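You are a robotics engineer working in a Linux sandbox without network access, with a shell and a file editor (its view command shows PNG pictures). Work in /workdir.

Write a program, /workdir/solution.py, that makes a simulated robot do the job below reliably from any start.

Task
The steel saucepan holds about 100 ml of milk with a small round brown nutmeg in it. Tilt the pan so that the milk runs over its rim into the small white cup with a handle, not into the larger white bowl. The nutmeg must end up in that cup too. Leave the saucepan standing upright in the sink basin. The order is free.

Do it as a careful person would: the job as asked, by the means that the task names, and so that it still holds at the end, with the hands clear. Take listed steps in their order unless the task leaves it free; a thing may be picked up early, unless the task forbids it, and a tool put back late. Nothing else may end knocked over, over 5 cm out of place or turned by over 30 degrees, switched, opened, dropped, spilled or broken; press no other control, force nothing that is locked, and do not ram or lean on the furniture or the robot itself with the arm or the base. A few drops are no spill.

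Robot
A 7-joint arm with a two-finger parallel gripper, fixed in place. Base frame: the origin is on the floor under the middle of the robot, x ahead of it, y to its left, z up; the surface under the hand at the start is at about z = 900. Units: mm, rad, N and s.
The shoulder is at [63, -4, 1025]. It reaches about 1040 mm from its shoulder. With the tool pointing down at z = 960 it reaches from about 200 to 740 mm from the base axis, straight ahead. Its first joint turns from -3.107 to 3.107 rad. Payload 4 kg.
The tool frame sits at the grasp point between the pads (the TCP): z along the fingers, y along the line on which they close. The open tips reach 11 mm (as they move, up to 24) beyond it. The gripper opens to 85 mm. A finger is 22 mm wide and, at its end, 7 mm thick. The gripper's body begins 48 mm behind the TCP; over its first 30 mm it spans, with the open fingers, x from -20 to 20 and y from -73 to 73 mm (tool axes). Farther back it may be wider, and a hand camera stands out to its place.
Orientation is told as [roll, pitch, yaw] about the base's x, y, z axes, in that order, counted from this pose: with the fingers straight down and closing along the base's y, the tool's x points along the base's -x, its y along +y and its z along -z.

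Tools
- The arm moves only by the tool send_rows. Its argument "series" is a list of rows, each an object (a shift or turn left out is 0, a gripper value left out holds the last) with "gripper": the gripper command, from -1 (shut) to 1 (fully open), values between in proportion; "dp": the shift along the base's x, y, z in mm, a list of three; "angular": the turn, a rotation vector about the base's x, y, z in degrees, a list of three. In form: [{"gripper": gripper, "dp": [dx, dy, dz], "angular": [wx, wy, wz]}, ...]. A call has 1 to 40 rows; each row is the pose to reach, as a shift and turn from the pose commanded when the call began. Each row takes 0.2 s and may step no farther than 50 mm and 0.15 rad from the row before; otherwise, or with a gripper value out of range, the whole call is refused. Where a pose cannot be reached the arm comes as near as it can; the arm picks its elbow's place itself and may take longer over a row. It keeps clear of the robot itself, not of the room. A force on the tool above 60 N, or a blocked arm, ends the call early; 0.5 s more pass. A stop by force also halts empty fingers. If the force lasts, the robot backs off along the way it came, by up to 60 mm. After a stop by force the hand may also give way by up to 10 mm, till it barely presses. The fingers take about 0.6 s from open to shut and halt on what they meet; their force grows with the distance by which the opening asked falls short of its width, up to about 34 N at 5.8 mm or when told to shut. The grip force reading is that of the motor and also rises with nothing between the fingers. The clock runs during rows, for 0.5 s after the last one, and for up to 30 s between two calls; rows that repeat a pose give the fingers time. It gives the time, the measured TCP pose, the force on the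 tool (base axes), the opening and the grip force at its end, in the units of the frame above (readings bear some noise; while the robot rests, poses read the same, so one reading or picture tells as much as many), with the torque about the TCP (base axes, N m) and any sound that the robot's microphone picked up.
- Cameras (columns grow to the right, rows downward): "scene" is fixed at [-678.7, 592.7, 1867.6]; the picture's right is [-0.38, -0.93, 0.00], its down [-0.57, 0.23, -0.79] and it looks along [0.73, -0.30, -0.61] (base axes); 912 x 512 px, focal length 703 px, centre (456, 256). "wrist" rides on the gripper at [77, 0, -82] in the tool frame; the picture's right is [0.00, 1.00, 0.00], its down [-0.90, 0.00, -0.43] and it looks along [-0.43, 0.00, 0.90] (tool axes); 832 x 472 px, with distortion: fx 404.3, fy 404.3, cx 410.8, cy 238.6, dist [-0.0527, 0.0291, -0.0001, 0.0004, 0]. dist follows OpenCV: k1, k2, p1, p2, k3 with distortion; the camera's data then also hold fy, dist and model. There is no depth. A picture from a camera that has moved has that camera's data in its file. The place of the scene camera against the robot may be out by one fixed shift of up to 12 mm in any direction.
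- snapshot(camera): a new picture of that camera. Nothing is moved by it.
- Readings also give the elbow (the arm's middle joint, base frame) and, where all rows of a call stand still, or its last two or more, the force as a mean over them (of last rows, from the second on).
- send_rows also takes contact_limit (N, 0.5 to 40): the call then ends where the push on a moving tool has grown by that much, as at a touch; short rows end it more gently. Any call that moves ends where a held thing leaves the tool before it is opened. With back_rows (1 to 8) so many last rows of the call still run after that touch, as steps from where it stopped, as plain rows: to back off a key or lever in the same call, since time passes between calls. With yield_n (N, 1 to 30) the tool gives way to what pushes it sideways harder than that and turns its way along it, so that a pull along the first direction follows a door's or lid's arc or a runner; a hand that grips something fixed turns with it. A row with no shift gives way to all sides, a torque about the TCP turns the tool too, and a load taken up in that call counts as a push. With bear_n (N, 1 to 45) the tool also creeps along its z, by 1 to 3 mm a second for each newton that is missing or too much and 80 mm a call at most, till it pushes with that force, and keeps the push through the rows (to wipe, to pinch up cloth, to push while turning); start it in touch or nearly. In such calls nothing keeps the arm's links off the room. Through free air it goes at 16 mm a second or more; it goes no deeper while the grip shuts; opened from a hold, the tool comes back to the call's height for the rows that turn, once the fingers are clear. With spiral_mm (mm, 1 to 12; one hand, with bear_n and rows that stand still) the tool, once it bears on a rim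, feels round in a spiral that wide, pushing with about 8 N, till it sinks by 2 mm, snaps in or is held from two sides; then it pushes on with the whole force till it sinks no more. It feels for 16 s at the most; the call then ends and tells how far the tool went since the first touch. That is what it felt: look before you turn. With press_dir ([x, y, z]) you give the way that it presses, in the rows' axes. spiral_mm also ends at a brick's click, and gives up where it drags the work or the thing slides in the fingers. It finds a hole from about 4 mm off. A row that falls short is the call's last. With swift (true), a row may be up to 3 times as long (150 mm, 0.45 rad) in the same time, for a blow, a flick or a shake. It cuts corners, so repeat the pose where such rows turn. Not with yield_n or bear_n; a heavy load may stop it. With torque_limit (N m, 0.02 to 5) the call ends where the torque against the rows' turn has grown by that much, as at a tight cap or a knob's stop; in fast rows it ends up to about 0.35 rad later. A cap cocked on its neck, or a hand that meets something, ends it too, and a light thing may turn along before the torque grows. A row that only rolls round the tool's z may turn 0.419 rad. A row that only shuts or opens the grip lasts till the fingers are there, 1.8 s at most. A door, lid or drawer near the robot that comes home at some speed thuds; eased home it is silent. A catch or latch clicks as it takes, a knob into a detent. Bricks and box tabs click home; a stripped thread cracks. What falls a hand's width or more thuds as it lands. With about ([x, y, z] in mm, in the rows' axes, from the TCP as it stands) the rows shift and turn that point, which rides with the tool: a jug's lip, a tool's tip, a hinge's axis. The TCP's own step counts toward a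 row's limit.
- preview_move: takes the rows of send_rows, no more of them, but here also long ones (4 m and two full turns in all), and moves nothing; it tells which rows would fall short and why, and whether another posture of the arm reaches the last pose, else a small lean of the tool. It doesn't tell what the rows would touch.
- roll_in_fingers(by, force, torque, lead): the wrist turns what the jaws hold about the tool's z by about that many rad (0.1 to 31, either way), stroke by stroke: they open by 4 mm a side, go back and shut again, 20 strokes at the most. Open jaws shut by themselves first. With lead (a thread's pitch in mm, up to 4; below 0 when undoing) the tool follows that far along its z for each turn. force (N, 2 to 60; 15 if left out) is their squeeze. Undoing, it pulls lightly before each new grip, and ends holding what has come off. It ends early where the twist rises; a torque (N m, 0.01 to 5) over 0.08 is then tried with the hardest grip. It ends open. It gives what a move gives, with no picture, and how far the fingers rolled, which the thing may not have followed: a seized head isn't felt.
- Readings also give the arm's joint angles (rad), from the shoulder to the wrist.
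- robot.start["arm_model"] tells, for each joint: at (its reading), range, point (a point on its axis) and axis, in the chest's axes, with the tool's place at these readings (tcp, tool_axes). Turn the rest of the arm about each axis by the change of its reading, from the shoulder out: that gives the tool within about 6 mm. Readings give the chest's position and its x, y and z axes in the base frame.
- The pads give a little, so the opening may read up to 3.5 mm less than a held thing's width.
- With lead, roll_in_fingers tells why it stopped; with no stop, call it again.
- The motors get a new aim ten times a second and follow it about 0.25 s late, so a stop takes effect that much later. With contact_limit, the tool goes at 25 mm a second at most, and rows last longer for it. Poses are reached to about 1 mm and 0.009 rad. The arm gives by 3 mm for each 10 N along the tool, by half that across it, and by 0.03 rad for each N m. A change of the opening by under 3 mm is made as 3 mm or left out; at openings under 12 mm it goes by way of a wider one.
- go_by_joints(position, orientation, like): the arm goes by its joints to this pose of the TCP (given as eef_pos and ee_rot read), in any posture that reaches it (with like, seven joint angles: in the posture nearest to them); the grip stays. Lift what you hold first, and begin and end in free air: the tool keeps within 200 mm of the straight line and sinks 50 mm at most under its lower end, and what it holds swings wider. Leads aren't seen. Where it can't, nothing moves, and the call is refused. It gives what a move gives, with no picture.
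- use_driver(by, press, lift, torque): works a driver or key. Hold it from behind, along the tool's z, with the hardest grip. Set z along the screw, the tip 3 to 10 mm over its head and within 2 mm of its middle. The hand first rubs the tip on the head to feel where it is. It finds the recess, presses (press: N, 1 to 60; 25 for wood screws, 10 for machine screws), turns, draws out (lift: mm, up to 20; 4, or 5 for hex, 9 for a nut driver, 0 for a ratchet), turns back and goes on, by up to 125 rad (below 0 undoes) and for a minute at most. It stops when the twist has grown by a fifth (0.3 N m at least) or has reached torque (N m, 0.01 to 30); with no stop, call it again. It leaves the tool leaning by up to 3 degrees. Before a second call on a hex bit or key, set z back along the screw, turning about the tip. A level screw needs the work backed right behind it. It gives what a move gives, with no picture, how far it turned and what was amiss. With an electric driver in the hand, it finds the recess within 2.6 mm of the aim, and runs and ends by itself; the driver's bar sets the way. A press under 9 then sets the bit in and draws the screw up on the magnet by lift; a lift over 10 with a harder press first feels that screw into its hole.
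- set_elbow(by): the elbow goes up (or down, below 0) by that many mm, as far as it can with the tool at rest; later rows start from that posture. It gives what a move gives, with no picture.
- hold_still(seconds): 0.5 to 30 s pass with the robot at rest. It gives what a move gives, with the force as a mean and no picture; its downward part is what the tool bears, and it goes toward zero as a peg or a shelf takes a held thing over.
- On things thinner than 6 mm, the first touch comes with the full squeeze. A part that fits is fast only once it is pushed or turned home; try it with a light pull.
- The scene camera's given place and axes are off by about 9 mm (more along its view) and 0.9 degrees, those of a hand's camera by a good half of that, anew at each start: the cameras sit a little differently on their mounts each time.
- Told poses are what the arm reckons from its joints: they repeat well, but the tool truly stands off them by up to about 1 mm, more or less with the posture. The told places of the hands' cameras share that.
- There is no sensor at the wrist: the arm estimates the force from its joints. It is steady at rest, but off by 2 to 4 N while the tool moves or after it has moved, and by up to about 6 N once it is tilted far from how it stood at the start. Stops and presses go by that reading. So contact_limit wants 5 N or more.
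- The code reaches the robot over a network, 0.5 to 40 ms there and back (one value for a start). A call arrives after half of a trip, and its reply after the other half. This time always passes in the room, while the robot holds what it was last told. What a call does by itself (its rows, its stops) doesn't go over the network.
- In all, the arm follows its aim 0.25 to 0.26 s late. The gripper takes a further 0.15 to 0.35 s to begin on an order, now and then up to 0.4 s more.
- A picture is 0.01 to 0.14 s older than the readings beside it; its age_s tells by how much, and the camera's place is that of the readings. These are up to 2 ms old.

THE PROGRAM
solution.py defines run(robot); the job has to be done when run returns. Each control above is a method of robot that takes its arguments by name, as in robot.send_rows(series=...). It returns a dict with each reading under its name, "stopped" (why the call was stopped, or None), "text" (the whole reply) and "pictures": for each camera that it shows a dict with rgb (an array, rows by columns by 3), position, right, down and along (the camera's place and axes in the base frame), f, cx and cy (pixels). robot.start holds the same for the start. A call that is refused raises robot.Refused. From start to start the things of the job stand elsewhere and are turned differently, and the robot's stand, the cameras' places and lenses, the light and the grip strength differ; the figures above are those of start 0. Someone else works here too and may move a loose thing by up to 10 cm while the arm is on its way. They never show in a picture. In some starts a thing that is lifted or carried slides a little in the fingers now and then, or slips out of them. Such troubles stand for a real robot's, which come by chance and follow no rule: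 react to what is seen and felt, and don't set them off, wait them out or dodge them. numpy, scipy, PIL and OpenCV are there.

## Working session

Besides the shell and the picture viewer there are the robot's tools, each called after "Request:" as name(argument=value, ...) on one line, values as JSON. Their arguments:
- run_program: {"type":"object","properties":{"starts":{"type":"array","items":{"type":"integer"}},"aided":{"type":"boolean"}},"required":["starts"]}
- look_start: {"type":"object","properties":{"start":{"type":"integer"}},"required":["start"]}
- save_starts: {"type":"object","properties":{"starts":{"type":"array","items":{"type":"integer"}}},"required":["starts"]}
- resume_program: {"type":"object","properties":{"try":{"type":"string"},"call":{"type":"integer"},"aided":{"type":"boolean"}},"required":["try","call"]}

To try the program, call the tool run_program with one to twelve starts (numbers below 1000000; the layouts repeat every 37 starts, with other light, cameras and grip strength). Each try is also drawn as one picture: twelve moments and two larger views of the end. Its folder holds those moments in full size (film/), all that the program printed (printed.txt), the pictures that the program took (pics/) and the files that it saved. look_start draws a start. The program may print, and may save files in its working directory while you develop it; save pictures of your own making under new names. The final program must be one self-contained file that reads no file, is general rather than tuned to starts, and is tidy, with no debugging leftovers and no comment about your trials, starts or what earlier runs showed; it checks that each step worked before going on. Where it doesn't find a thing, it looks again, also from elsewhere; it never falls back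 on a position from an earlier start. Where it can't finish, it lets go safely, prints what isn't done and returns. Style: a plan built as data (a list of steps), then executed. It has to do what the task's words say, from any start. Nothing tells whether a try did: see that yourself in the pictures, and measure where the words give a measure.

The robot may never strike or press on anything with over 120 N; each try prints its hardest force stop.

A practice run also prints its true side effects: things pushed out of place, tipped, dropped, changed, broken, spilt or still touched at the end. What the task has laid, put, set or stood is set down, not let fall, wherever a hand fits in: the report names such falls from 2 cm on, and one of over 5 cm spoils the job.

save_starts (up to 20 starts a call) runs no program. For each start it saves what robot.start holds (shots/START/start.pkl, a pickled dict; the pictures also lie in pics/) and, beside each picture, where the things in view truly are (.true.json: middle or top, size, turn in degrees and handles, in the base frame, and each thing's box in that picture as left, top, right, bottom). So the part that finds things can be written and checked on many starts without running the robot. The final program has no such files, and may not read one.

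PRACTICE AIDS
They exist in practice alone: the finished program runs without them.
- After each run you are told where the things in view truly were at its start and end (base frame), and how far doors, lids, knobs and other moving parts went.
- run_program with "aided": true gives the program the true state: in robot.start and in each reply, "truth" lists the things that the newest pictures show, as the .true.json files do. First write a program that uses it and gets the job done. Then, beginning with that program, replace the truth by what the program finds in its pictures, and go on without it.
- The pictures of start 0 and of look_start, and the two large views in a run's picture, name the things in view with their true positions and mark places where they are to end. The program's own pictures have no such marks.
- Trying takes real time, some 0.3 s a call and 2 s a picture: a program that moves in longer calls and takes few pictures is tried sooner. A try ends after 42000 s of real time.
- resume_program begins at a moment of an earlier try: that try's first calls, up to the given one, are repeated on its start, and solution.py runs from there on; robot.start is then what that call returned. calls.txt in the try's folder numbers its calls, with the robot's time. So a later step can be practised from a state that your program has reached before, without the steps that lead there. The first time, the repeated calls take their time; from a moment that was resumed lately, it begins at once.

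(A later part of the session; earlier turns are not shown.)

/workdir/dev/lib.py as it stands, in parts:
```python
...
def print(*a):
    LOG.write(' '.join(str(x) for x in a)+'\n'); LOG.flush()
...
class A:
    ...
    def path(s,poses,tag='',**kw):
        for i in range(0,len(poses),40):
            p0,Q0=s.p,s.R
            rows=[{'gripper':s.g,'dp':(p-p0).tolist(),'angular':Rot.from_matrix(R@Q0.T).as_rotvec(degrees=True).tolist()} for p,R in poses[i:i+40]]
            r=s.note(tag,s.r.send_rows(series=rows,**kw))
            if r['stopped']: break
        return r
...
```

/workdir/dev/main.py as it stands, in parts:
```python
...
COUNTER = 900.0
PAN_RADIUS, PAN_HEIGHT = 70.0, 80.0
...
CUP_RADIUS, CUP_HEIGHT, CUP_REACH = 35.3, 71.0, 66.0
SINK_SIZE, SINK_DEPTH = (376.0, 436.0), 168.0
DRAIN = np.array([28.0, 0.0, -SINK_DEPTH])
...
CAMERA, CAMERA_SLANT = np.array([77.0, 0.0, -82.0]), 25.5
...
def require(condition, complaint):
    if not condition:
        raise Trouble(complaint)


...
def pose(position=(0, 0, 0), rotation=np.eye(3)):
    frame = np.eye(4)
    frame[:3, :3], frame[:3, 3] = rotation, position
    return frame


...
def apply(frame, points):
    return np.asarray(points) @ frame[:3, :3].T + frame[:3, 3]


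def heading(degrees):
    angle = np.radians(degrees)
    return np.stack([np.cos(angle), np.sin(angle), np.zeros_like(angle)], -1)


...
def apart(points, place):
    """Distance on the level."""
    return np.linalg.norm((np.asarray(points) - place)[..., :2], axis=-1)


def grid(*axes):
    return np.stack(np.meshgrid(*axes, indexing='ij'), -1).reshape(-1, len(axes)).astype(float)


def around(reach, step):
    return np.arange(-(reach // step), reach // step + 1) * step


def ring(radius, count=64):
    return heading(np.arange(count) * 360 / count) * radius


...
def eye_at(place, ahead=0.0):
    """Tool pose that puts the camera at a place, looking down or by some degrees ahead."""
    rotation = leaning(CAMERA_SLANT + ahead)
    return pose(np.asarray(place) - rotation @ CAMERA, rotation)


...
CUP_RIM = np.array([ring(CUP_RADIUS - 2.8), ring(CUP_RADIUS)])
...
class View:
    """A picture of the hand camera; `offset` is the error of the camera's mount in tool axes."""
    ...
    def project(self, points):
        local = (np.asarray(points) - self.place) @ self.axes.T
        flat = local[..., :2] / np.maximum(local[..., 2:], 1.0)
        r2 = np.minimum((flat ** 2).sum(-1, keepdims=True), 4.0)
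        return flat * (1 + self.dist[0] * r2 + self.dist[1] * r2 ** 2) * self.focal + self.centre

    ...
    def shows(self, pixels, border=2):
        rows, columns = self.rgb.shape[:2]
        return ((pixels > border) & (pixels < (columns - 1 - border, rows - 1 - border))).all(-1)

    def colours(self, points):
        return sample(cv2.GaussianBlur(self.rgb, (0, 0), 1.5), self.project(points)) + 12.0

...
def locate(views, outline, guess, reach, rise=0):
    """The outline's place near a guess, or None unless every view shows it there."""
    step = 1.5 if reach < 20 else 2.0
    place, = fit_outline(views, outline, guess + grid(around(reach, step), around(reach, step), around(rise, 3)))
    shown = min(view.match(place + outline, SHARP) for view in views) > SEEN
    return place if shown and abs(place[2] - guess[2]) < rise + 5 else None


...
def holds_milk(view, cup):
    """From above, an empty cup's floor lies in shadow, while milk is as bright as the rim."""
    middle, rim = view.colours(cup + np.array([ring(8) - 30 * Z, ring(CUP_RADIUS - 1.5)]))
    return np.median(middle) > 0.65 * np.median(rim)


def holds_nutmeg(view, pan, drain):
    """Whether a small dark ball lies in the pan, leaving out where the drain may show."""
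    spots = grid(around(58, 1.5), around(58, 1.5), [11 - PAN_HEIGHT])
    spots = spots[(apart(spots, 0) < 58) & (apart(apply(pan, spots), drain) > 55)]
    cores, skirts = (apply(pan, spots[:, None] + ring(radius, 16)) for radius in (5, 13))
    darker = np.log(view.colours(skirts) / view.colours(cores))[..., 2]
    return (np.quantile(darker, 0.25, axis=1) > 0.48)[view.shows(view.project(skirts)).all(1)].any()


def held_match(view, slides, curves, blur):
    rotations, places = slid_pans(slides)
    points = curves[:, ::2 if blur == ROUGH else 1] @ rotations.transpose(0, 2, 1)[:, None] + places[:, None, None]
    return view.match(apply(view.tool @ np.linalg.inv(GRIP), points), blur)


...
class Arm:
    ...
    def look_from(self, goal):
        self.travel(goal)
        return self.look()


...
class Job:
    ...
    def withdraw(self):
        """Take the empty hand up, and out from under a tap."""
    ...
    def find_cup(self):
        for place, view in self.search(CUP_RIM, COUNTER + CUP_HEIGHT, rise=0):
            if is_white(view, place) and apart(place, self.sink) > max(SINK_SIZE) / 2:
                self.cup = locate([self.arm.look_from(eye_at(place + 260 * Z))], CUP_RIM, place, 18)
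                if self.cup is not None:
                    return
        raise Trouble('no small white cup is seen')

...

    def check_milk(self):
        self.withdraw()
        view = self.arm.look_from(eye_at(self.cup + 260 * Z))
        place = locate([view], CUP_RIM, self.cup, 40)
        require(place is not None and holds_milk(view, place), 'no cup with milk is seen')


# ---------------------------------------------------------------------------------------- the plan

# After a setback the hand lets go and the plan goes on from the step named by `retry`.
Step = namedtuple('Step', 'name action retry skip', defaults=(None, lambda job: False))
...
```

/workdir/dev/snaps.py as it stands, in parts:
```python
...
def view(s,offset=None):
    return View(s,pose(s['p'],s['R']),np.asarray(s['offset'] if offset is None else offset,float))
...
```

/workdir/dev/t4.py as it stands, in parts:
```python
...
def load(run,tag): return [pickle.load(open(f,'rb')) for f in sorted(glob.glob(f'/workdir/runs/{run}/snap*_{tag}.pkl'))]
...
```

```bash
cd /workdir/dev; cat hook.py; cat show.sh; cat t6.py; cat t7.py; ./show.sh 6 'TROUBLE|ELBOW|MOVED|POUR' | cut -c1-200
```

```text
# ===== practice logging, not part of the final program =====
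import pickle, time as _time
_LOG = open('log.txt', 'w')
def _log(*a):
    _LOG.write(' '.join(str(np.round(x, 2).tolist()) if isinstance(x, (np.ndarray, np.floating, float)) else str(x) for x in a) + '\n'); _LOG.flush()
_S = dict(step='', n=0, T={}, job=None)
def _wrap(owner, name, after):
    f = getattr(owner, name) if owner else globals()[name]
    def g(*a, **k):
        t = _time.process_time(); r = f(*a, **k); after(r, _time.process_time() - t, *a, **k); return r
    setattr(owner, name, g) if owner else globals().__setitem__(name, g)
_call = Arm.call
def _c(self, control, **k):
    try: return _call(self, control, **k)
    finally:
        r = self.state
        _log('  st', r['time'], 'rows%d' % len(k['series']) if 'series' in k else list(k.items())[0], r['eef_pos'], r['ee_rot'], 'F', r['ft_force'], 'w', r['gripper_width'], 'q', r['joint angles'], 'el', r['elbow'], r['stopped'] or '')
        if 'by' in k: _log('ELBOW', k['by'], r['text'][:160].replace('\n', ' '))
Arm.call = _c
def _look(self):
    shot = self.robot.snapshot(camera='wrist'); tr = shot.get('truth') or []
    pickle.dump(dict(shot['pictures']['wrist'], p=self.tool[:3, 3], R=self.tool[:3, :3], truth=tr, tag=_S['step'], offset=self.camera_offset, width=self.state['gripper_width']), open('snap%02d_%s.pkl' % (_S['n'], _S['step']), 'wb'))
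    _log(' look', _S['n'], shot.get('time')); _S['n'] += 1
    for t in tr:
        o = _S['T'].get(t['name'])
        if o and t['name'] not in ('nutmeg', 'glass') and not (t['name'] == 'saucepan' and self.state['gripper_width'] < 30) and 'centre' in t and np.linalg.norm(np.subtract(o['centre'], t['centre'])) > 4:
            _log('MOVED', _S['step'], self.state['time'], t['name'], o['centre'], o.get('yaw'), t['centre'], t.get('yaw'))
        _S['T'][t['name']] = t
    return View(shot['pictures']['wrist'], self.tool, self.camera_offset)
Arm.look = _look
def _oname(o): return 'pan' if o is PAN_RIM else 'cup' if o is CUP_RIM else 'sink' if o is BASIN else 'near'
_locate = locate
def locate(views, outline, guess, reach, rise=0):
    global SEEN
    keep, SEEN = SEEN, -1
    p = _locate(views, outline, guess, reach, rise); SEEN = keep
    if p is None: _log('LOC', _S['step'], _oname(outline), 'height off'); return None
    s = np.array([v.match(p + outline, SHARP) for v in views])
    _log('LOC', _S['step'], _oname(outline), p.round(1), s, 'ok' if s.min() > SEEN else 'NO')
    return p if s.min() > SEEN else None
_wrap(None, 'pan_at', lambda r, t, v, p: _log('HANDLE', None if r is None else bearing(r[:3, 0])))
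_wrap(None, 'is_white', lambda r, t, v, c: _log('WHITE', r, np.median(v.colours(c + ring(CUP_RADIUS - 1.5)), 0), np.median(v.rgb)))
_wrap(None, 'measure_slide', lambda r, t, v, b: _log('SLIDE', _S['step'], None if r is None else r.round(1), None if r is None else held_match(v, r[None], HELD_RIM, SHARP)[0]))
_wrap(None, 'plan_route', lambda r, t, a, b, g, room: _log('ROUTE', 'via', r[9][:3, 3].round(), round(bearing(r[9][:3, 0])), 'to', b[:3, 3].round(), round(bearing(b[:3, 0])), np.min([margins(p, g, room) for p in r], 0).round(), t))
_wrap(None, 'plan_pours', lambda r, t, cup, pan, g, room: _log('POUR', r[0].round(), np.min([margins(p, g, room) for p in pouring_path(cup, *r[0], 0, FULL_TILT, 5)], 0).round(), t))
def _step(s):
    def act(job):
        _S['step'] = s.action.__name__; _S['job'] = job; t = _time.process_time()
        try: s.action(job)
        except Trouble as e:
            _log('TROUBLE', _S['step'], e); _S['step'] = 'let_go'; raise
        T = _S['T']; cup = T.get('cup')
        err = None if cup is None or job.cup is None else (job.cup - np.array(cup['centre']) + 15.5 * heading(cup['yaw']))[:2].round(1)
        _log('STEP', _S['step'], job.arm.state['time'], 'cpu', _time.process_time() - t, 'offset', job.arm.camera_offset.round(1), 'cuperr', err)
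        if _S['step'] == 'map_clutter': np.save('clutter.npy', job.clutter)
    return s._replace(action=act)
PLAN = [_step(s) for s in PLAN]
#!/bin/bash
# show.sh N pattern
for d in $(ls -d /workdir/runs/* | tail -$1); do echo == $(basename $d); grep -h -E "$2" $d/log.txt | cut -c1-170; done
import pickle,glob,sys,numpy as np
from scipy.optimize import least_squares
exec(open('main.py').read())
ims=[]
for run,ns in [(a.split(':')[0],a.split(':')[1].split(',')) for a in sys.argv[1:]]:
    for n in ns:
        f=glob.glob(f'../runs/{run}/snap{int(n):02d}_*.pkl')[0]; s=pickle.load(open(f,'rb'))
        t=next((t for t in s['truth'] if t['name']=='saucepan'),None)
        v=View(s,pose(s['p'],s['R']),s['offset'])
        nominal=v.tool@np.linalg.inv(GRIP)
        print(run,n,s['tag'],t and (t['centre'],t['tilt'],t['size']),'nominal',apply(nominal,(-70,0,-40)).round(),round(tilt_of(nominal),1))
        im=v.rgb.copy()
        for p in v.project(apply(nominal,HELD_RIM[2][::4])): cv2.circle(im,tuple(int(x) for x in p),1,(255,0,0),-1)
        cv2.putText(im,f'{run} {n}',(5,20),0,0.7,(255,255,0),2)
        ims.append(im)
while len(ims)%2: ims.append(ims[0]*0)
cv2.imwrite('m.png',np.vstack([np.hstack(ims[i:i+2]) for i in range(0,len(ims),2)])[:,:,::-1])
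import pickle,glob,sys,numpy as np
exec(open('main.py').read())
for d in sorted(glob.glob('../runs/'+sys.argv[1])):
    out=[]
    for f in sorted(glob.glob(d+'/snap*.pkl')):
        s=pickle.load(open(f,'rb'))
        if s.get('width',99)>30 or s['width']<15: continue
        t=next((t for t in s['truth'] if t['name']=='saucepan'),None)
        if not t: continue
        nominal=pose(s['p'],s['R'])@np.linalg.inv(GRIP)
        e=apply(np.linalg.inv(nominal),t['centre'])-(-70,0,-40)
        out.append(f"{s['tag'][:6]}({e[0]:.0f},{e[2]:.0f}|{t['tilt']-tilt_of(nominal):.0f})")
    print(d.split('/')[-1],' '.join(out))
== 015_start1
ELBOW 71.08 time: 43.4 eef_pos: [313.2, -349.6, 1222.4] ee_rot: [0.002, 0.441, -3.141] ft_force: [0.0, 1.8, -0.6] wrist_torque: [-0.18, -0.1, -0.16] gripper_width: 85.3 g
POUR [-95.0, 15.0] [209.0, 45.0, 41.0, 122.0, 97.0] 0.71
ELBOW 85.75 time: 146.8 eef_pos: [408.0, 470.0, 1004.2] ee_rot: [0.011, 0.466, -1.927] ft_force: [-1.3, 0.7, -7.9] wrist_torque: [-0.05, -0.26, 0.05] gripper_width: 21.6 
MOVED check_pan 160.9 saucepan [414.0, 484.0, 980.0] -111.0 [414.0, 489.0, 772.0] -110.0
== 015_start26
ELBOW 104.96 time: 45.1 eef_pos: [314.0, -365.2, 1222.5] ee_rot: [0.006, 0.444, -3.14] ft_force: [-2.6, 0.6, -1.2] wrist_torque: [0.14, -0.27, -0.01] gripper_width: 85.1 
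ELBOW 48.71 time: 59.5 eef_pos: [430.8, -42.4, 1222.6] ee_rot: [-0.002, 0.449, -3.138] ft_force: [-2.3, -0.4, -1.8] wrist_torque: [0.1, -0.31, -0.02] gripper_width: 85.1 
ELBOW 62.89 time: 68.4 eef_pos: [365.6, 70.4, 1223.1] ee_rot: [0.002, 0.445, 3.14] ft_force: [-2.4, -1.8, -1.4] wrist_torque: [0.34, -0.1, 0.1] gripper_width: 85.1 grasp_
POUR [-95.0, 15.0] [204.0, 38.0, 27.0, 122.0, 96.0] 0.56
ELBOW 84.53 time: 158.5 eef_pos: [415.6, 568.9, 1005.2] ee_rot: [0.003, 0.388, -1.948] ft_force: [-0.8, -1.1, -3.1] wrist_torque: [0.04, 0.22, 0.02] gripper_width: 21.7 g
MOVED check_pan 173.9 saucepan [421.0, 582.0, 980.0] -112.0 [421.0, 586.0, 772.0] -111.0
== 015_start27
POUR [-111.0, 0.0] [206.0, 53.0, 37.0, 38.0, 107.0] 0.72
ELBOW 130.44 time: 147.0 eef_pos: [414.4, 469.3, 1001.8] ee_rot: [-0.009, 0.449, -1.944] ft_force: [0.2, 1.9, -4.4] wrist_torque: [-0.51, 0.13, -0.29] gripper_width: 21.6
MOVED check_pan 162.2 saucepan [420.0, 484.0, 980.0] -111.0 [421.0, 485.0, 772.0] -109.0
== 015_start34
ELBOW 52.15 time: 43.5 eef_pos: [351.8, -334.4, 1223.3] ee_rot: [-0.002, 0.443, 3.138] ft_force: [-1.2, -1.0, 1.3] wrist_torque: [0.2, -0.13, 0.18] gripper_width: 85.1 gr
ELBOW 49.44 time: 56.5 eef_pos: [401.3, -34.5, 1222.3] ee_rot: [0.0, 0.447, -3.14] ft_force: [-1.3, -1.7, 2.1] wrist_torque: [0.38, 0.04, 0.12] gripper_width: 85.1 grasp_
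ELBOW 62.38 time: 66.8 eef_pos: [365.5, 69.9, 1222.5] ee_rot: [-0.002, 0.447, -3.142] ft_force: [-1.7, -1.5, 1.6] wrist_torque: [0.35, -0.11, 0.07] gripper_width: 85.1 gr
POUR [-95.0, -15.0] [186.0, 78.0, 33.0, 26.0, 99.0] 0.96
ELBOW 84.67 time: 156.2 eef_pos: [410.3, 572.4, 1003.1] ee_rot: [0.007, 0.346, -1.899] ft_force: [-2.6, -0.7, -5.0] wrist_torque: [0.08, -0.23, -0.11] gripper_width: 21.7
MOVED check_pan 169.9 saucepan [414.0, 586.0, 979.0] -109.0 [415.0, 586.0, 772.0] -111.0
== 015_start6
POUR [-100.0, -45.0] [126.0, 134.0, 79.0, 18.0, 59.0] 1.18
MOVED check_pan 162.9 saucepan [516.0, 534.0, 983.0] -110.0 [517.0, 534.0, 772.0] -110.0
== 015_start71
POUR [-95.0, -15.0] [186.0, 79.0, 33.0, 31.0, 100.0] 0.95
ELBOW 86.36 time: 146.3 eef_pos: [414.1, 573.3, 1003.1] ee_rot: [0.007, 0.365, -1.932] ft_force: [0.2, 0.0, -4.9] wrist_torque: [-0.09, -0.05, 0.01] gripper_width: 21.6 g
MOVED check_pan 161.5 saucepan [419.0, 587.0, 982.0] -110.0 [420.0, 591.0, 772.0] -110.0
```

```bash
cd /workdir/dev; python t7.py '015*' | cut -c1-220 | head -120; ls ../runs/*/snap*check_milk.pkl | wc -l
```

```text
015_start1 grip_p(0,0|-0) lift_p(0,0|-0) lift_p(-0,1|-0) check_(-0,0|-0) aim_pa(1,1|-0) aim_pa(0,-1|2) aim_pa(1,-3|4) aim_pa(0,-3|5) pour_m(1,-3|5) pour_n(1,-3|5) pour_n(0,-3|4) pour_n(1,-3|4) pour_n(1,-3|4) pour_n(1,-3|
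015_start26 grip_p(-0,-1|-0) lift_p(1,-0|-0) lift_p(-1,-1|0) check_(0,-1|1) aim_pa(0,-2|1) aim_pa(0,-1|2) aim_pa(-0,-2|2) pour_m(-0,-2|1) pour_n(-0,-1|1) pour_n(-1,-2|1) pour_n(0,-1|1) pour_n(0,-2|2) pour_n(-0,-2|1) pour
015_start27 grip_p(1,-0|-0) lift_p(-0,-0|-0) lift_p(0,-0|-0) check_(0,-0|-0) aim_pa(-0,-2|2) aim_pa(-1,-3|3) aim_pa(-0,-2|3) pour_m(-0,-3|3) pour_n(-0,-3|3) pour_n(-0,-3|3) pour_n(-0,-3|3) pour_n(-1,-3|3) pour_n(-0,-3|3)
015_start34 grip_p(0,-0|-0) lift_p(-0,0|-0) lift_p(0,0|-0) check_(1,-0|0) aim_pa(-1,-0|0) aim_pa(-1,-1|0) aim_pa(-1,-0|-0) pour_m(0,-0|1) pour_n(0,-0|1) pour_n(-0,-1|1) pour_n(0,-1|1) pour_n(-0,-1|1) pour_n(0,-1|1) pour_
015_start6 grip_p(0,-1|-0) lift_p(0,-0|-0) lift_p(-0,-1|-0) check_(-0,-1|-0) aim_pa(0,-1|0) aim_pa(1,-1|-0) aim_pa(0,-3|3) aim_pa(1,-3|3) pour_m(1,-3|4) pour_n(1,-2|4) pour_n(1,-2|4) pour_n(1,-2|4) pour_n(1,-2|4) pour_n(
015_start71 grip_p(1,-0|-0) lift_p(1,0|-0) lift_p(1,0|-0) check_(-0,-0|1) aim_pa(0,-0|-0) aim_pa(0,-1|-0) aim_pa(-0,-1|1) pour_m(-0,-2|1) pour_n(-0,-2|0) pour_n(1,-2|1) pour_n(1,-2|0) pour_n(0,-2|0) pour_n(1,-2|0) pour_n
25
```

```bash
cd /workdir/dev; cat > t12.py <<'E'
import pickle,glob,sys,numpy as np
exec(open('main.py').read())
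fs=sorted(glob.glob('../runs/*/snap*check_milk.pkl'))
ims=[]
for f in fs:
    s=pickle.load(open(f,'rb'))
    im=s['rgb'].copy()
    cv2.putText(im,f.split('/')[2],(5,30),0,1,(255,255,0),2)
    ims.append(cv2.resize(im,None,fx=0.45,fy=0.45,interpolation=cv2.INTER_AREA))
while len(ims)%5: ims.append(ims[0]*0)
cv2.imwrite('m.png',np.vstack([np.hstack(ims[i:i+5]) for i in range(0,len(ims),5)])[:,:,::-1])
s=pickle.load(open('../runs/013_start34/snap37_check_milk.pkl','rb'))
cv2.imwrite('w1.png',s['rgb'][:,:,::-1]); print(s['truth'])
E
python t12.py
```

```text
[{'name': 'saucepan', 'centre': [413.0, 583.0, 772.0], 'size': [280.0, 140.0, 80.0], 'yaw': -111.0, 'tilt': 0, 'foot_top_z': [732.0, 812.0]}, {'name': 'cup', 'centre': [422.0, -5.0, 935.0], 'size': [100.0, 68.0, 71.0], 'yaw': 8.0, 'tilt': 0, 'foot_top_z': [900.0, 971.0]}, {'name': 'sink bowl inside', 'top': [440.0, 590.0, 732.0], 'size': [405.0, 346.0], 'yaw': -90.0}, {'name': 'nutmeg', 'centre': [374.0, -39.0, 909.0], 'size': [17.0, 23.0, 18.0], 'yaw': -148.0, 'tilt': 0, 'foot_top_z': [900.0, 918.0]}, {'name': 'soap dispenser pump', 'centre': [540.0, 90.0, 1058.0], 'handles': [[540.0, 80.0, 1065.0]], 'moves': 'slides', 'axis': [0.0, 0.0, -1.0], 'now': -0.0, 'shut_open': [0.0, 13.0]}, {'name': 'soap dispenser', 'centre': [540.0, 80.0, 968.0], 'size': [78.0, 50.0, 137.0], 'yaw': -90.0, 'tilt': 0, 'foot_top_z': [900.0, 1037.0]}, {'name': 'bowl', 'centre': [500.0, -171.0, 949.0], 'size': [112.0, 107.0, 91.0], 'yaw': -90.0, 'tilt': 0, 'foot_top_z': [904.0, 995.0]}, {'name': 'lid', 'centre': [600.0, 190.0, 984.0], 'size': [77.0, 76.0, 15.0], 'yaw': -90.0, 'tilt': 0, 'foot_top_z': [976.0, 991.0]}, {'name': 'glass', 'centre': [485.0, -270.0, 964.0], 'size': [68.0, 65.0, 120.0], 'yaw': -90.0, 'tilt': 0, 'foot_top_z': [904.0,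 1024.0]}, {'name': 'honey jar', 'centre': [600.0, 190.0, 944.0], 'size': [90.0, 90.0, 88.0], 'yaw': -90.0, 'tilt': 0, 'foot_top_z': [900.0, 988.0]}, {'name': 'cutlery drawer', 'centre': [373.0, 16.0, 767.0], 'handles': [[168.0, 16.0, 787.0]], 'moves': 'slides', 'axis': [-1.0, 0.0, 0.0], 'now': 0.0, 'shut_open': [0.0, 343.0]}, {'name': 'draining tray', 'centre': [560.0, -255.0, 917.0], 'size': [300.0, 260.0, 35.0], 'yaw': -90.0, 'tilt': 0, 'foot_top_z': [900.0, 935.0]}, {'name': 'glass', 'centre': [615.0, -270.0, 964.0], 'size': [68.0, 65.0, 120.0], 'yaw': -90.0, 'tilt': 0, 'foot_top_z': [904.0, 1024.0]}, {'name': 'glass', 'centre': [485.0, -355.0, 964.0], 'size': [68.0, 65.0, 120.0], 'yaw': -90.0, 'tilt': 0, 'foot_top_z': [904.0, 1024.0]}, {'name': 'sponge', 'centre': [600.0, 300.0, 916.0], 'corners': [[630.0, 255.0, 903.0], [630.0, 345.0, 903.0], [570.0, 345.0, 903.0], [570.0, 255.0, 929.0]], 'top_z': 932.0}]
```

View /workdir/dev/m.png

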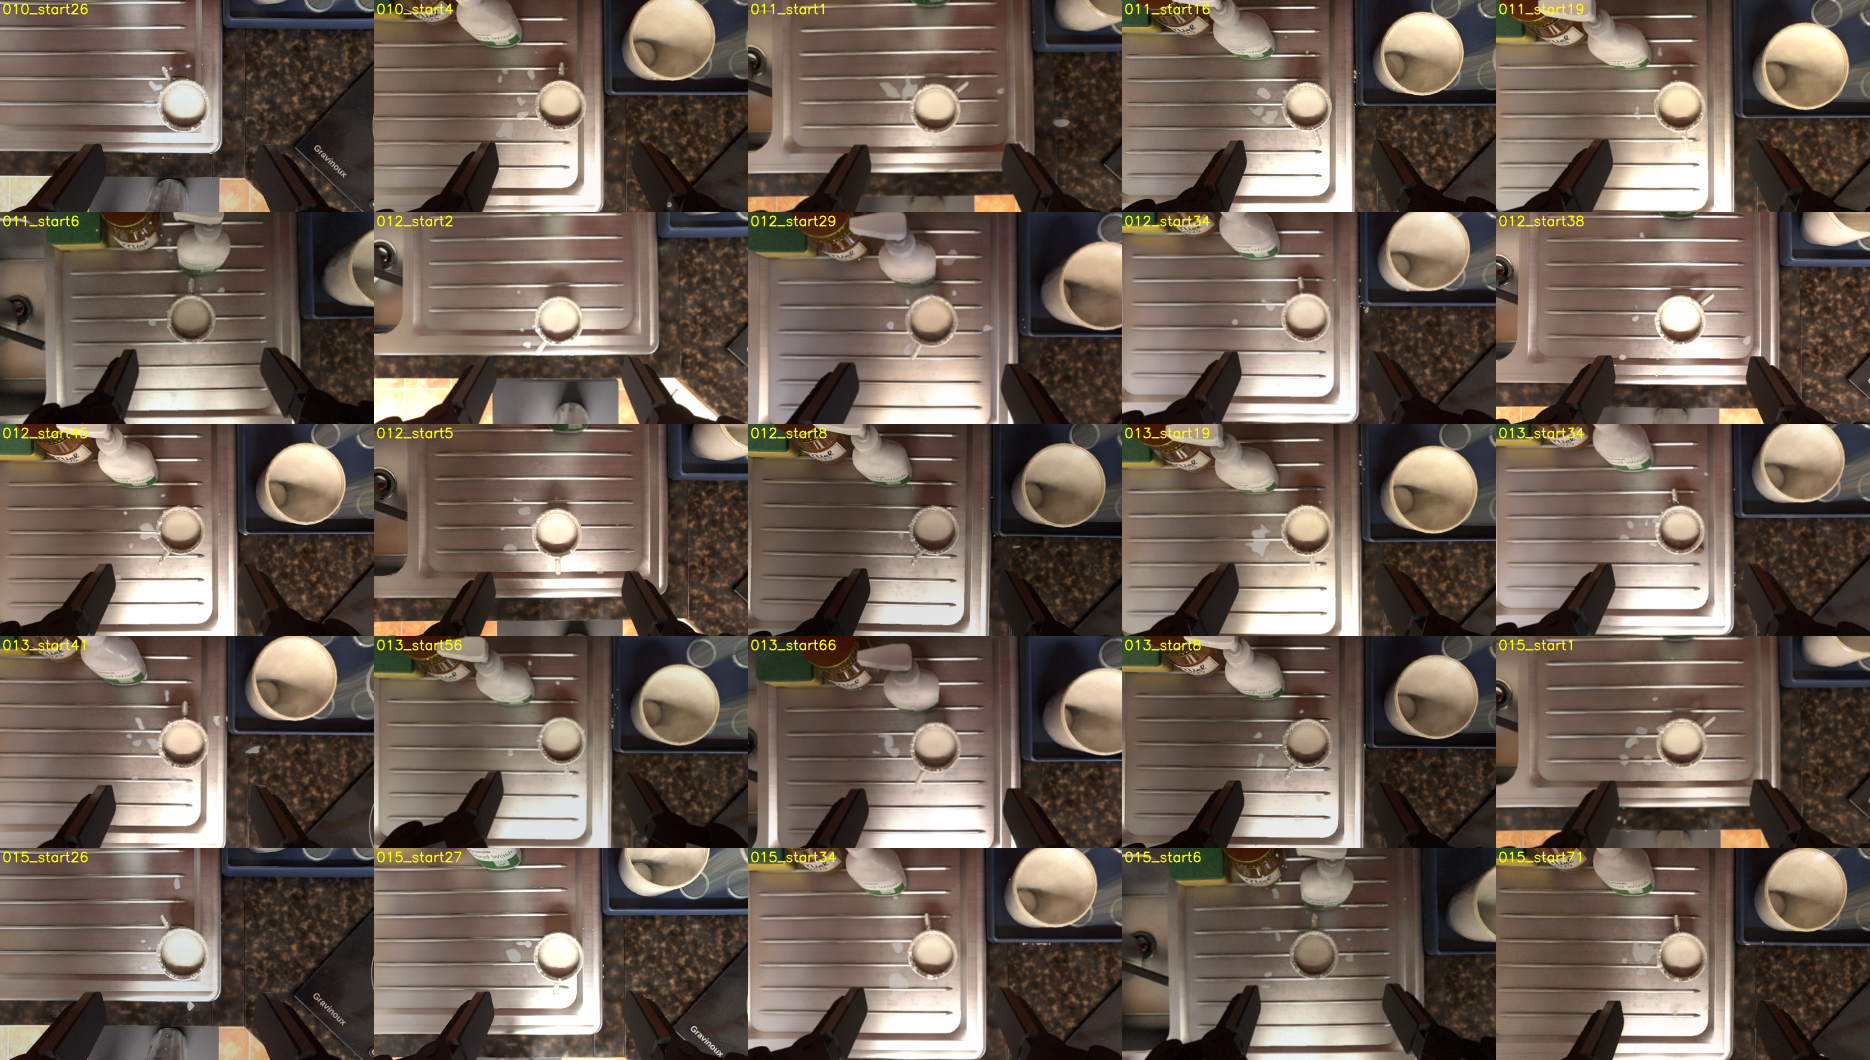

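View /workdir/dev/w1.png

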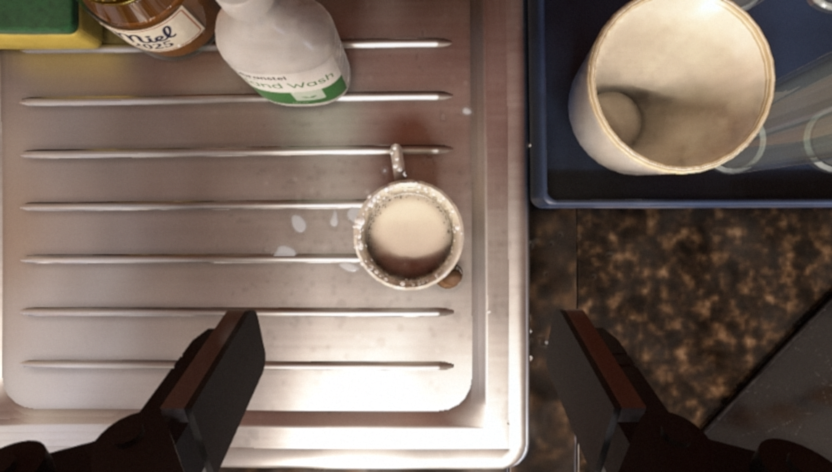

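```bash
cd /workdir/dev; ls ../runs/015_start1; cat ../runs/015_start1/printed.txt; ls ../runs
```

```text
calls.txt
clutter.npy
film
film.png
log.txt
pics
printed.txt
snap00_find_pan.pkl
snap01_find_pan.pkl
snap02_find_pan.pkl
snap03_calibrate.pkl
snap04_calibrate.pkl
snap05_calibrate.pkl
snap06_find_sink.pkl
snap07_find_sink.pkl
snap08_find_cup.pkl
snap09_find_cup.pkl
snap10_find_cup.pkl
snap11_map_clutter.pkl
snap12_map_clutter.pkl
snap13_map_clutter.pkl
snap14_map_clutter.pkl
snap15_map_clutter.pkl
snap16_map_clutter.pkl
snap17_map_clutter.pkl
snap18_map_clutter.pkl
snap19_map_clutter.pkl
snap20_map_clutter.pkl
snap21_grip_pan.pkl
snap22_grip_pan.pkl
snap23_grip_pan.pkl
snap24_grip_pan.pkl
snap25_lift_pan.pkl
snap26_lift_pan.pkl
snap27_check_cup.pkl
snap28_aim_pan.pkl
snap29_aim_pan.pkl
snap30_aim_pan.pkl
snap31_aim_pan.pkl
snap32_pour_milk.pkl
snap33_pour_nutmeg.pkl
snap34_pour_nutmeg.pkl
snap35_pour_nutmeg.pkl
snap36_pour_nutmeg.pkl
snap37_pour_nutmeg.pkl
snap38_pour_nutmeg.pkl
snap39_pour_nutmeg.pkl
snap40_pour_nutmeg.pkl
snap41_stand_in_sink.pkl
snap42_stand_in_sink.pkl
snap43_check_pan.pkl
snap44_check_milk.pkl
solution.py
Done: the milk and the nutmeg are poured, and the pan stands in the sink.
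002_start1
004_start0
005_start0
006_start0
006_start1
006_start2
006_start3
007_start0
007_start3
008_start0
008_start3
009_start1
009_start16
009_start19
009_start26
009_start27
009_start29
009_start34
009_start4
009_start6
009_start8
010_start26
010_start29
010_start4
011_start1
011_start16
011_start19
011_start29
011_start6
011_start8
012_start2
012_start29
012_start34
012_start38
012_start45
012_start5
012_start66
012_start8
013_start19
013_start34
013_start41
013_start56
013_start66
013_start8
014_start34
015_start1
015_start26
015_start27
015_start34
015_start6
015_start71
```

```bash
cd /workdir/dev; cat > t13.py <<'E'
import pickle,glob,sys,numpy as np
exec(open('main.py').read())
fs=sorted(glob.glob('../runs/*/snap*check_milk.pkl'))
for f in fs:
    s=pickle.load(open(f,'rb'))
    v=View(s,pose(s['p'],s['R']),s['offset'])
    cup=apply(v.tool,CAMERA)-260*Z
    spots=grid(around(220,2),around(220,2),[0]); spots=spots[apart(spots,0)>CUP_RADIUS+8]+(*cup[:2],COUNTER+9)
    out=[]
    for part in np.array_split(spots,4):
        cores,skirts=(part[:,None]+ring(r,16) for r in (5,14))
        c,k=v.colours(cores),v.colours(skirts)
        darker=np.quantile(np.log(k/c)[...,2],0.25,axis=1)
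        brown=np.quantile(np.log(c[...,0]/c[...,2])-np.log(k[...,0]/k[...,2]),0.25,axis=1)
        ok=v.shows(v.project(skirts)).all(1)
        out.append(np.c_[part[:,:2],darker,brown,np.median(c,1),np.median(k,1)][ok])
    out=np.vstack(out)
    a=out[out[:,2].argmax()]; b=out[np.minimum(out[:,2],2*out[:,3]).argmax()]
    print(f.split('/')[2],a.round(2).tolist()[:4],b.round(2).tolist())
E
python t13.py
```

```text
010_start26 [162.41, -249.56, 0.46, -0.08] [452.41, -133.56, 0.28, 0.15, 40.5, 38.0, 39.0, 48.5, 50.5, 58.5]
010_start4 [293.25, -335.41, 0.52, 0.06] [383.25, -281.41, 0.32, 0.16, 52.5, 32.5, 25.0, 51.0, 41.5, 35.5]
011_start1 [258.09, -166.9, 0.5, 0.1] [258.09, -70.9, 0.47, 0.18, 105.0, 72.5, 61.5, 156.5, 137.5, 122.5]
011_start16 [601.59, 122.46, 0.91, 0.7] [601.59, 122.46, 0.91, 0.7, 77.0, 49.5, 22.5, 147.0, 133.5, 116.0]
011_start19 [592.87, 121.41, 1.3, 0.53] [592.87, 119.41, 1.23, 0.66, 81.5, 50.5, 23.5, 173.0, 152.0, 132.5]
011_start6 [472.07, 159.55, 0.64, 0.24] [680.07, 155.55, 0.5, 0.25, 88.0, 61.0, 38.5, 112.0, 91.5, 69.0]
012_start2 [472.48, -159.12, 0.58, -0.2] [304.48, 74.88, 0.36, 0.14, 123.5, 100.5, 90.0, 205.0, 189.5, 175.5]
012_start29 [376.37, 98.38, 0.69, 0.26] [578.37, 112.38, 0.55, 0.34, 91.0, 61.0, 37.5, 130.5, 104.0, 84.0]
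012_start34 [259.7, 65.41, 0.46, 0.13] [337.7, -142.59, 0.4, 0.19, 56.0, 33.5, 27.0, 59.0, 52.0, 48.0]
012_start38 [254.9, -90.05, 0.53, 0.19] [254.9, -76.05, 0.49, 0.21, 145.0, 109.5, 98.0, 266.0, 266.0, 265.0]
012_start45 [705.37, 128.38, 0.62, 0.37] [705.37, 128.38, 0.62, 0.37, 100.5, 61.0, 29.5, 137.5, 107.5, 85.5]
012_start5 [310.32, -9.59, 0.55, 0.15] [310.32, 0.41, 0.52, 0.16, 136.5, 104.0, 94.0, 266.0, 265.0, 259.0]
012_start8 [702.07, 117.06, 0.55, 0.38] [702.07, 117.06, 0.55, 0.38, 73.0, 48.0, 32.0, 102.0, 74.5, 55.0]
013_start19 [589.58, 118.93, 0.67, 0.16] [591.58, 118.93, 0.6, 0.26, 93.0, 71.0, 55.0, 171.5, 151.0, 130.5]
013_start34 [374.2, -43.37, 0.46, 0.12] [336.2, -141.37, 0.38, 0.17, 55.0, 33.0, 27.0, 60.0, 53.0, 48.5]
013_start41 [575.32, -45.41, 0.49, -0.02] [511.32, -141.41, 0.3, 0.15, 103.5, 76.0, 65.0, 130.0, 110.0, 99.0]
013_start56 [591.1, 113.77, 0.98, 0.27] [591.1, 113.77, 0.98, 0.27, 71.5, 53.0, 39.0, 156.5, 140.5, 123.0]
013_start66 [635.2, 73.16, 0.54, 0.4] [635.2, 73.16, 0.54, 0.4, 49.0, 26.5, 14.0, 62.0, 46.0, 30.0]
013_start8 [702.86, 115.81, 0.6, 0.31] [702.86, 115.81, 0.6, 0.31, 74.0, 48.5, 31.5, 139.5, 122.0, 107.0]
015_start1 [257.53, -75.34, 0.59, 0.19] [257.53, -73.34, 0.57, 0.2, 120.5, 89.0, 77.0, 238.5, 221.5, 203.5]
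015_start26 [451.67, -250.3, 0.52, -0.06] [451.67, -126.3, 0.41, 0.21, 36.0, 34.0, 35.0, 58.5, 63.5, 76.0]
015_start27 [526.7, -43.86, 0.59, -0.04] [450.7, -223.86, 0.46, 0.23, 42.5, 40.5, 40.0, 63.5, 66.5, 79.0]
015_start34 [259.0, 70.74, 0.48, 0.11] [337.0, -141.26, 0.34, 0.19, 56.5, 34.0, 27.0, 59.5, 52.0, 48.0]
015_start6 [473.1, 160.91, 0.66, 0.17] [473.1, -105.09, 0.62, 0.29, 46.5, 31.0, 24.5, 58.0, 50.5, 44.0]
015_start71 [303.93, 150.23, 0.49, 0.03] [259.93, -7.77, 0.33, 0.16, 139.0, 113.0, 98.5, 264.5, 261.0, 260.0]
```

```bash
cd /workdir/dev
cat > t13.py <<'E'
import pickle,glob,sys,numpy as np,os
exec(open('main.py').read())
fs=sorted(glob.glob('../runs/*/snap*check_milk.pkl'))
def load(f):
    s=pickle.load(open(f,'rb')); return View(s,pose(s['p'],s['R']),s['offset'])
for f in fs:
    v=load(f); v0=load(sorted(glob.glob(os.path.dirname(f)+'/snap*find_cup.pkl'))[-1])
    cup=apply(v.tool,CAMERA)-260*Z
    spots=grid(around(220,2),around(220,2),[0]); spots=spots[apart(spots,0)>CUP_RADIUS+8]+(*cup[:2],COUNTER+9)
    out=[]
    for part in np.array_split(spots,4):
        cores,skirts=(part[:,None]+ring(r,16) for r in (5,14))
        d=[np.log(w.colours(skirts)/w.colours(cores)) for w in (v,v0)]
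        c,k=v.colours(cores),v.colours(skirts)
        darker=np.quantile(d[0][...,2],0.25,axis=1)
        new=np.quantile(np.minimum(d[0],d[0]-d[1])[...,2],0.25,axis=1)
        brown=np.median(d[0][...,2]-d[0][...,0],axis=1)
        ok=v.shows(v.project(skirts)).all(1)&v0.shows(v0.project(skirts)).all(1)
        out.append(np.c_[part[:,:2],new,darker,brown][ok])
    out=np.vstack(out)
    a=out[out[:,2].argmax()]; b=out[np.minimum(out[:,2],2*out[:,4]).argmax()]
    print(f.split('/')[2],np.round(v.place-v0.place).tolist(),a.round(2).tolist(),b.round(2).tolist())
E
python t13.py
```

```text
010_start26 [2.0, 1.0, -1.0] [146.41, -259.56, 0.13, 0.26, 0.01] [260.41, 138.44, 0.1, 0.18, 0.07]
010_start4 [-3.0, 4.0, 1.0] [291.25, -331.41, 0.26, 0.34, 0.12] [291.25, -331.41, 0.26, 0.34, 0.12]
011_start1 [1.0, 2.0, -2.0] [202.09, 171.1, 0.27, 0.34, 0.01] [258.09, 81.1, 0.2, 0.22, 0.13]
011_start16 [1.0, 1.0, -0.0] [607.59, 128.46, 0.28, 0.41, 0.79] [607.59, 128.46, 0.28, 0.41, 0.79]
011_start19 [-5.0, -0.0, -2.0] [524.87, -184.59, 0.22, 0.33, 0.16] [524.87, -184.59, 0.22, 0.33, 0.16]
011_start6 [-3.0, -4.0, -1.0] [420.07, 205.55, 0.29, 0.4, 0.08] [418.07, 205.55, 0.22, 0.29, 0.14]
012_start2 [-5.0, 2.0, 2.0] [304.48, 148.88, 0.25, 0.25, 0.1] [304.48, 152.88, 0.25, 0.25, 0.1]
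012_start29 [-4.0, -0.0, -1.0] [522.37, -243.62, 0.12, 0.28, 0.13] [522.37, -243.62, 0.12, 0.28, 0.13]
012_start34 [1.0, 2.0, -1.0] [339.7, -138.59, 0.15, 0.28, 0.12] [339.7, -138.59, 0.15, 0.28, 0.12]
012_start38 [-1.0, 3.0, -1.0] [206.9, 27.95, 0.13, 0.15, 0.14] [206.9, 27.95, 0.13, 0.15, 0.14]
012_start45 [-2.0, 6.0, -0.0] [567.37, -145.62, 0.19, 0.2, 0.01] [379.37, -101.62, 0.11, 0.26, 0.1]
012_start5 [-0.0, 5.0, -1.0] [274.32, 228.41, 0.13, 0.13, -0.01] [234.32, 66.41, 0.1, 0.1, 0.08]
012_start8 [-2.0, 6.0, 1.0] [708.07, 121.06, 0.21, 0.26, 0.24] [708.07, 121.06, 0.21, 0.26, 0.24]
013_start19 [-2.0, -0.0, -0.0] [283.58, -253.07, 0.3, 0.31, 0.22] [283.58, -253.07, 0.3, 0.31, 0.22]
013_start34 [1.0, -1.0, 0.0] [372.2, -41.37, 0.43, 0.44, 0.3] [372.2, -41.37, 0.43, 0.44, 0.3]
013_start41 [-0.0, 4.0, -0.0] [351.32, 60.59, 0.15, 0.21, 0.03] [325.32, -153.41, 0.1, 0.15, 0.07]
013_start56 [1.0, -0.0, -1.0] [391.1, 65.77, 0.15, 0.28, 0.05] [593.1, 107.77, 0.15, 0.2, 0.1]
013_start66 [-1.0, 1.0, -0.0] [635.2, 73.16, 0.11, 0.54, 0.66] [635.2, 73.16, 0.11, 0.54, 0.66]
013_start8 [0.0, 7.0, -1.0] [712.86, 159.81, 0.37, 0.57, 0.35] [712.86, 159.81, 0.37, 0.57, 0.35]
015_start1 [-2.0, 2.0, -1.0] [257.53, 78.66, 0.19, 0.25, 0.19] [257.53, 78.66, 0.19, 0.25, 0.19]
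015_start26 [0.0, 1.0, -1.0] [163.67, -248.3, 0.15, 0.2, -0.03] [259.67, 133.7, 0.1, 0.18, 0.09]
015_start27 [-5.0, 1.0, -1.0] [190.7, -309.86, 0.18, 0.2, 0.12] [190.7, -309.86, 0.18, 0.2, 0.12]
015_start34 [2.0, -0.0, -0.0] [341.0, -137.26, 0.24, 0.27, 0.1] [341.0, -137.26, 0.24, 0.27, 0.1]
015_start6 [-0.0, -3.0, -0.0] [421.1, 206.91, 0.17, 0.37, 0.06] [705.1, 106.91, 0.13, 0.29, 0.24]
015_start71 [0.0, 1.0, 0.0] [261.93, 202.23, 0.12, 0.12, 0.08] [261.93, 202.23, 0.12, 0.12, 0.08]
```

```bash
cd /workdir/dev; cp main.py main_v2.py; python - <<'E'
s=open('main.py').read()
old=s[s.index('def holds_nutmeg'):s.index('def held_match')]
new='''def ball_likeness(view, spots):
    """How much darker than on most sides round it the picture is at each of these places."""
    cores, skirts = (spots[:, None] + ring(radius, 16) for radius in (5, 13))
    darker = np.log(view.colours(skirts) / view.colours(cores))[..., 2]
    return np.quantile(darker, 0.25, axis=1) * view.shows(view.project(skirts)).all(1)


def holds_nutmeg(view, pan, drain):
    """Whether a small dark ball lies in the pan, leaving out where the drain may show."""
    spots = grid(around(58, 1.5), around(58, 1.5), [11 - PAN_HEIGHT])
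    spots = apply(pan, spots[apart(spots, 0) < 58])
    return (ball_likeness(view, spots[apart(spots, drain) > 55]) > 0.48).any()


def stray_nutmeg(views, cup):
    """Place near the cup where most of the views show a small dark ball on a light ground, or None."""
    spots = cup + grid(around(210, 2.5), around(210, 2.5), [NUTMEG_RADIUS - CUP_HEIGHT])
    spots = spots[apart(spots, cup) > CUP_RADIUS]
    likeness = np.median([ball_likeness(view, spots) for view in views], 0)
    return spots[likeness.argmax()] if likeness.max() > 5 else None


'''
s=s.replace(old,new)
s=s.replace("SINK_SIZE, SINK_DEPTH =","NUTMEG_RADIUS = 9.0\nSINK_SIZE, SINK_DEPTH =")
old=s[s.index('    def check_milk'):s.index('\n\n# ---------------------------------------------------------------------------------------- the plan')]
new='''    def check_milk(self):
        """The nutmeg sinks in the milk, so it shows only where it has missed the cup."""
        self.withdraw()
        views = [self.arm.look_from(eye_at(self.cup + (0, side, 270))) for side in (90, 0, -90)]
        place = locate(views[1:2], CUP_RIM, self.cup, 40)
        require(place is not None and holds_milk(views[1], place), 'no cup with milk is seen')
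        require(stray_nutmeg(views, place) is None, 'the nutmeg lies beside the cup')
'''
s=s.replace(old,new)
open('main.py','w').write(s)
E
cat > miss.py <<'E'

# practice only: make the nutmeg miss
_pouring = pouring
def pouring(cup, way, lip, tilt):
    return pose(-heading(way) * np.interp(tilt, (92, 99), (0, 22)) + Z * np.interp(tilt, (92, 99), (0, 8))) @ _pouring(cup, way, lip, tilt)
E
cat main.py miss.py hook.py > ../solution.py; python -c "import ast;ast.parse(open('../solution.py').read())"
```

```text
(no output)
```

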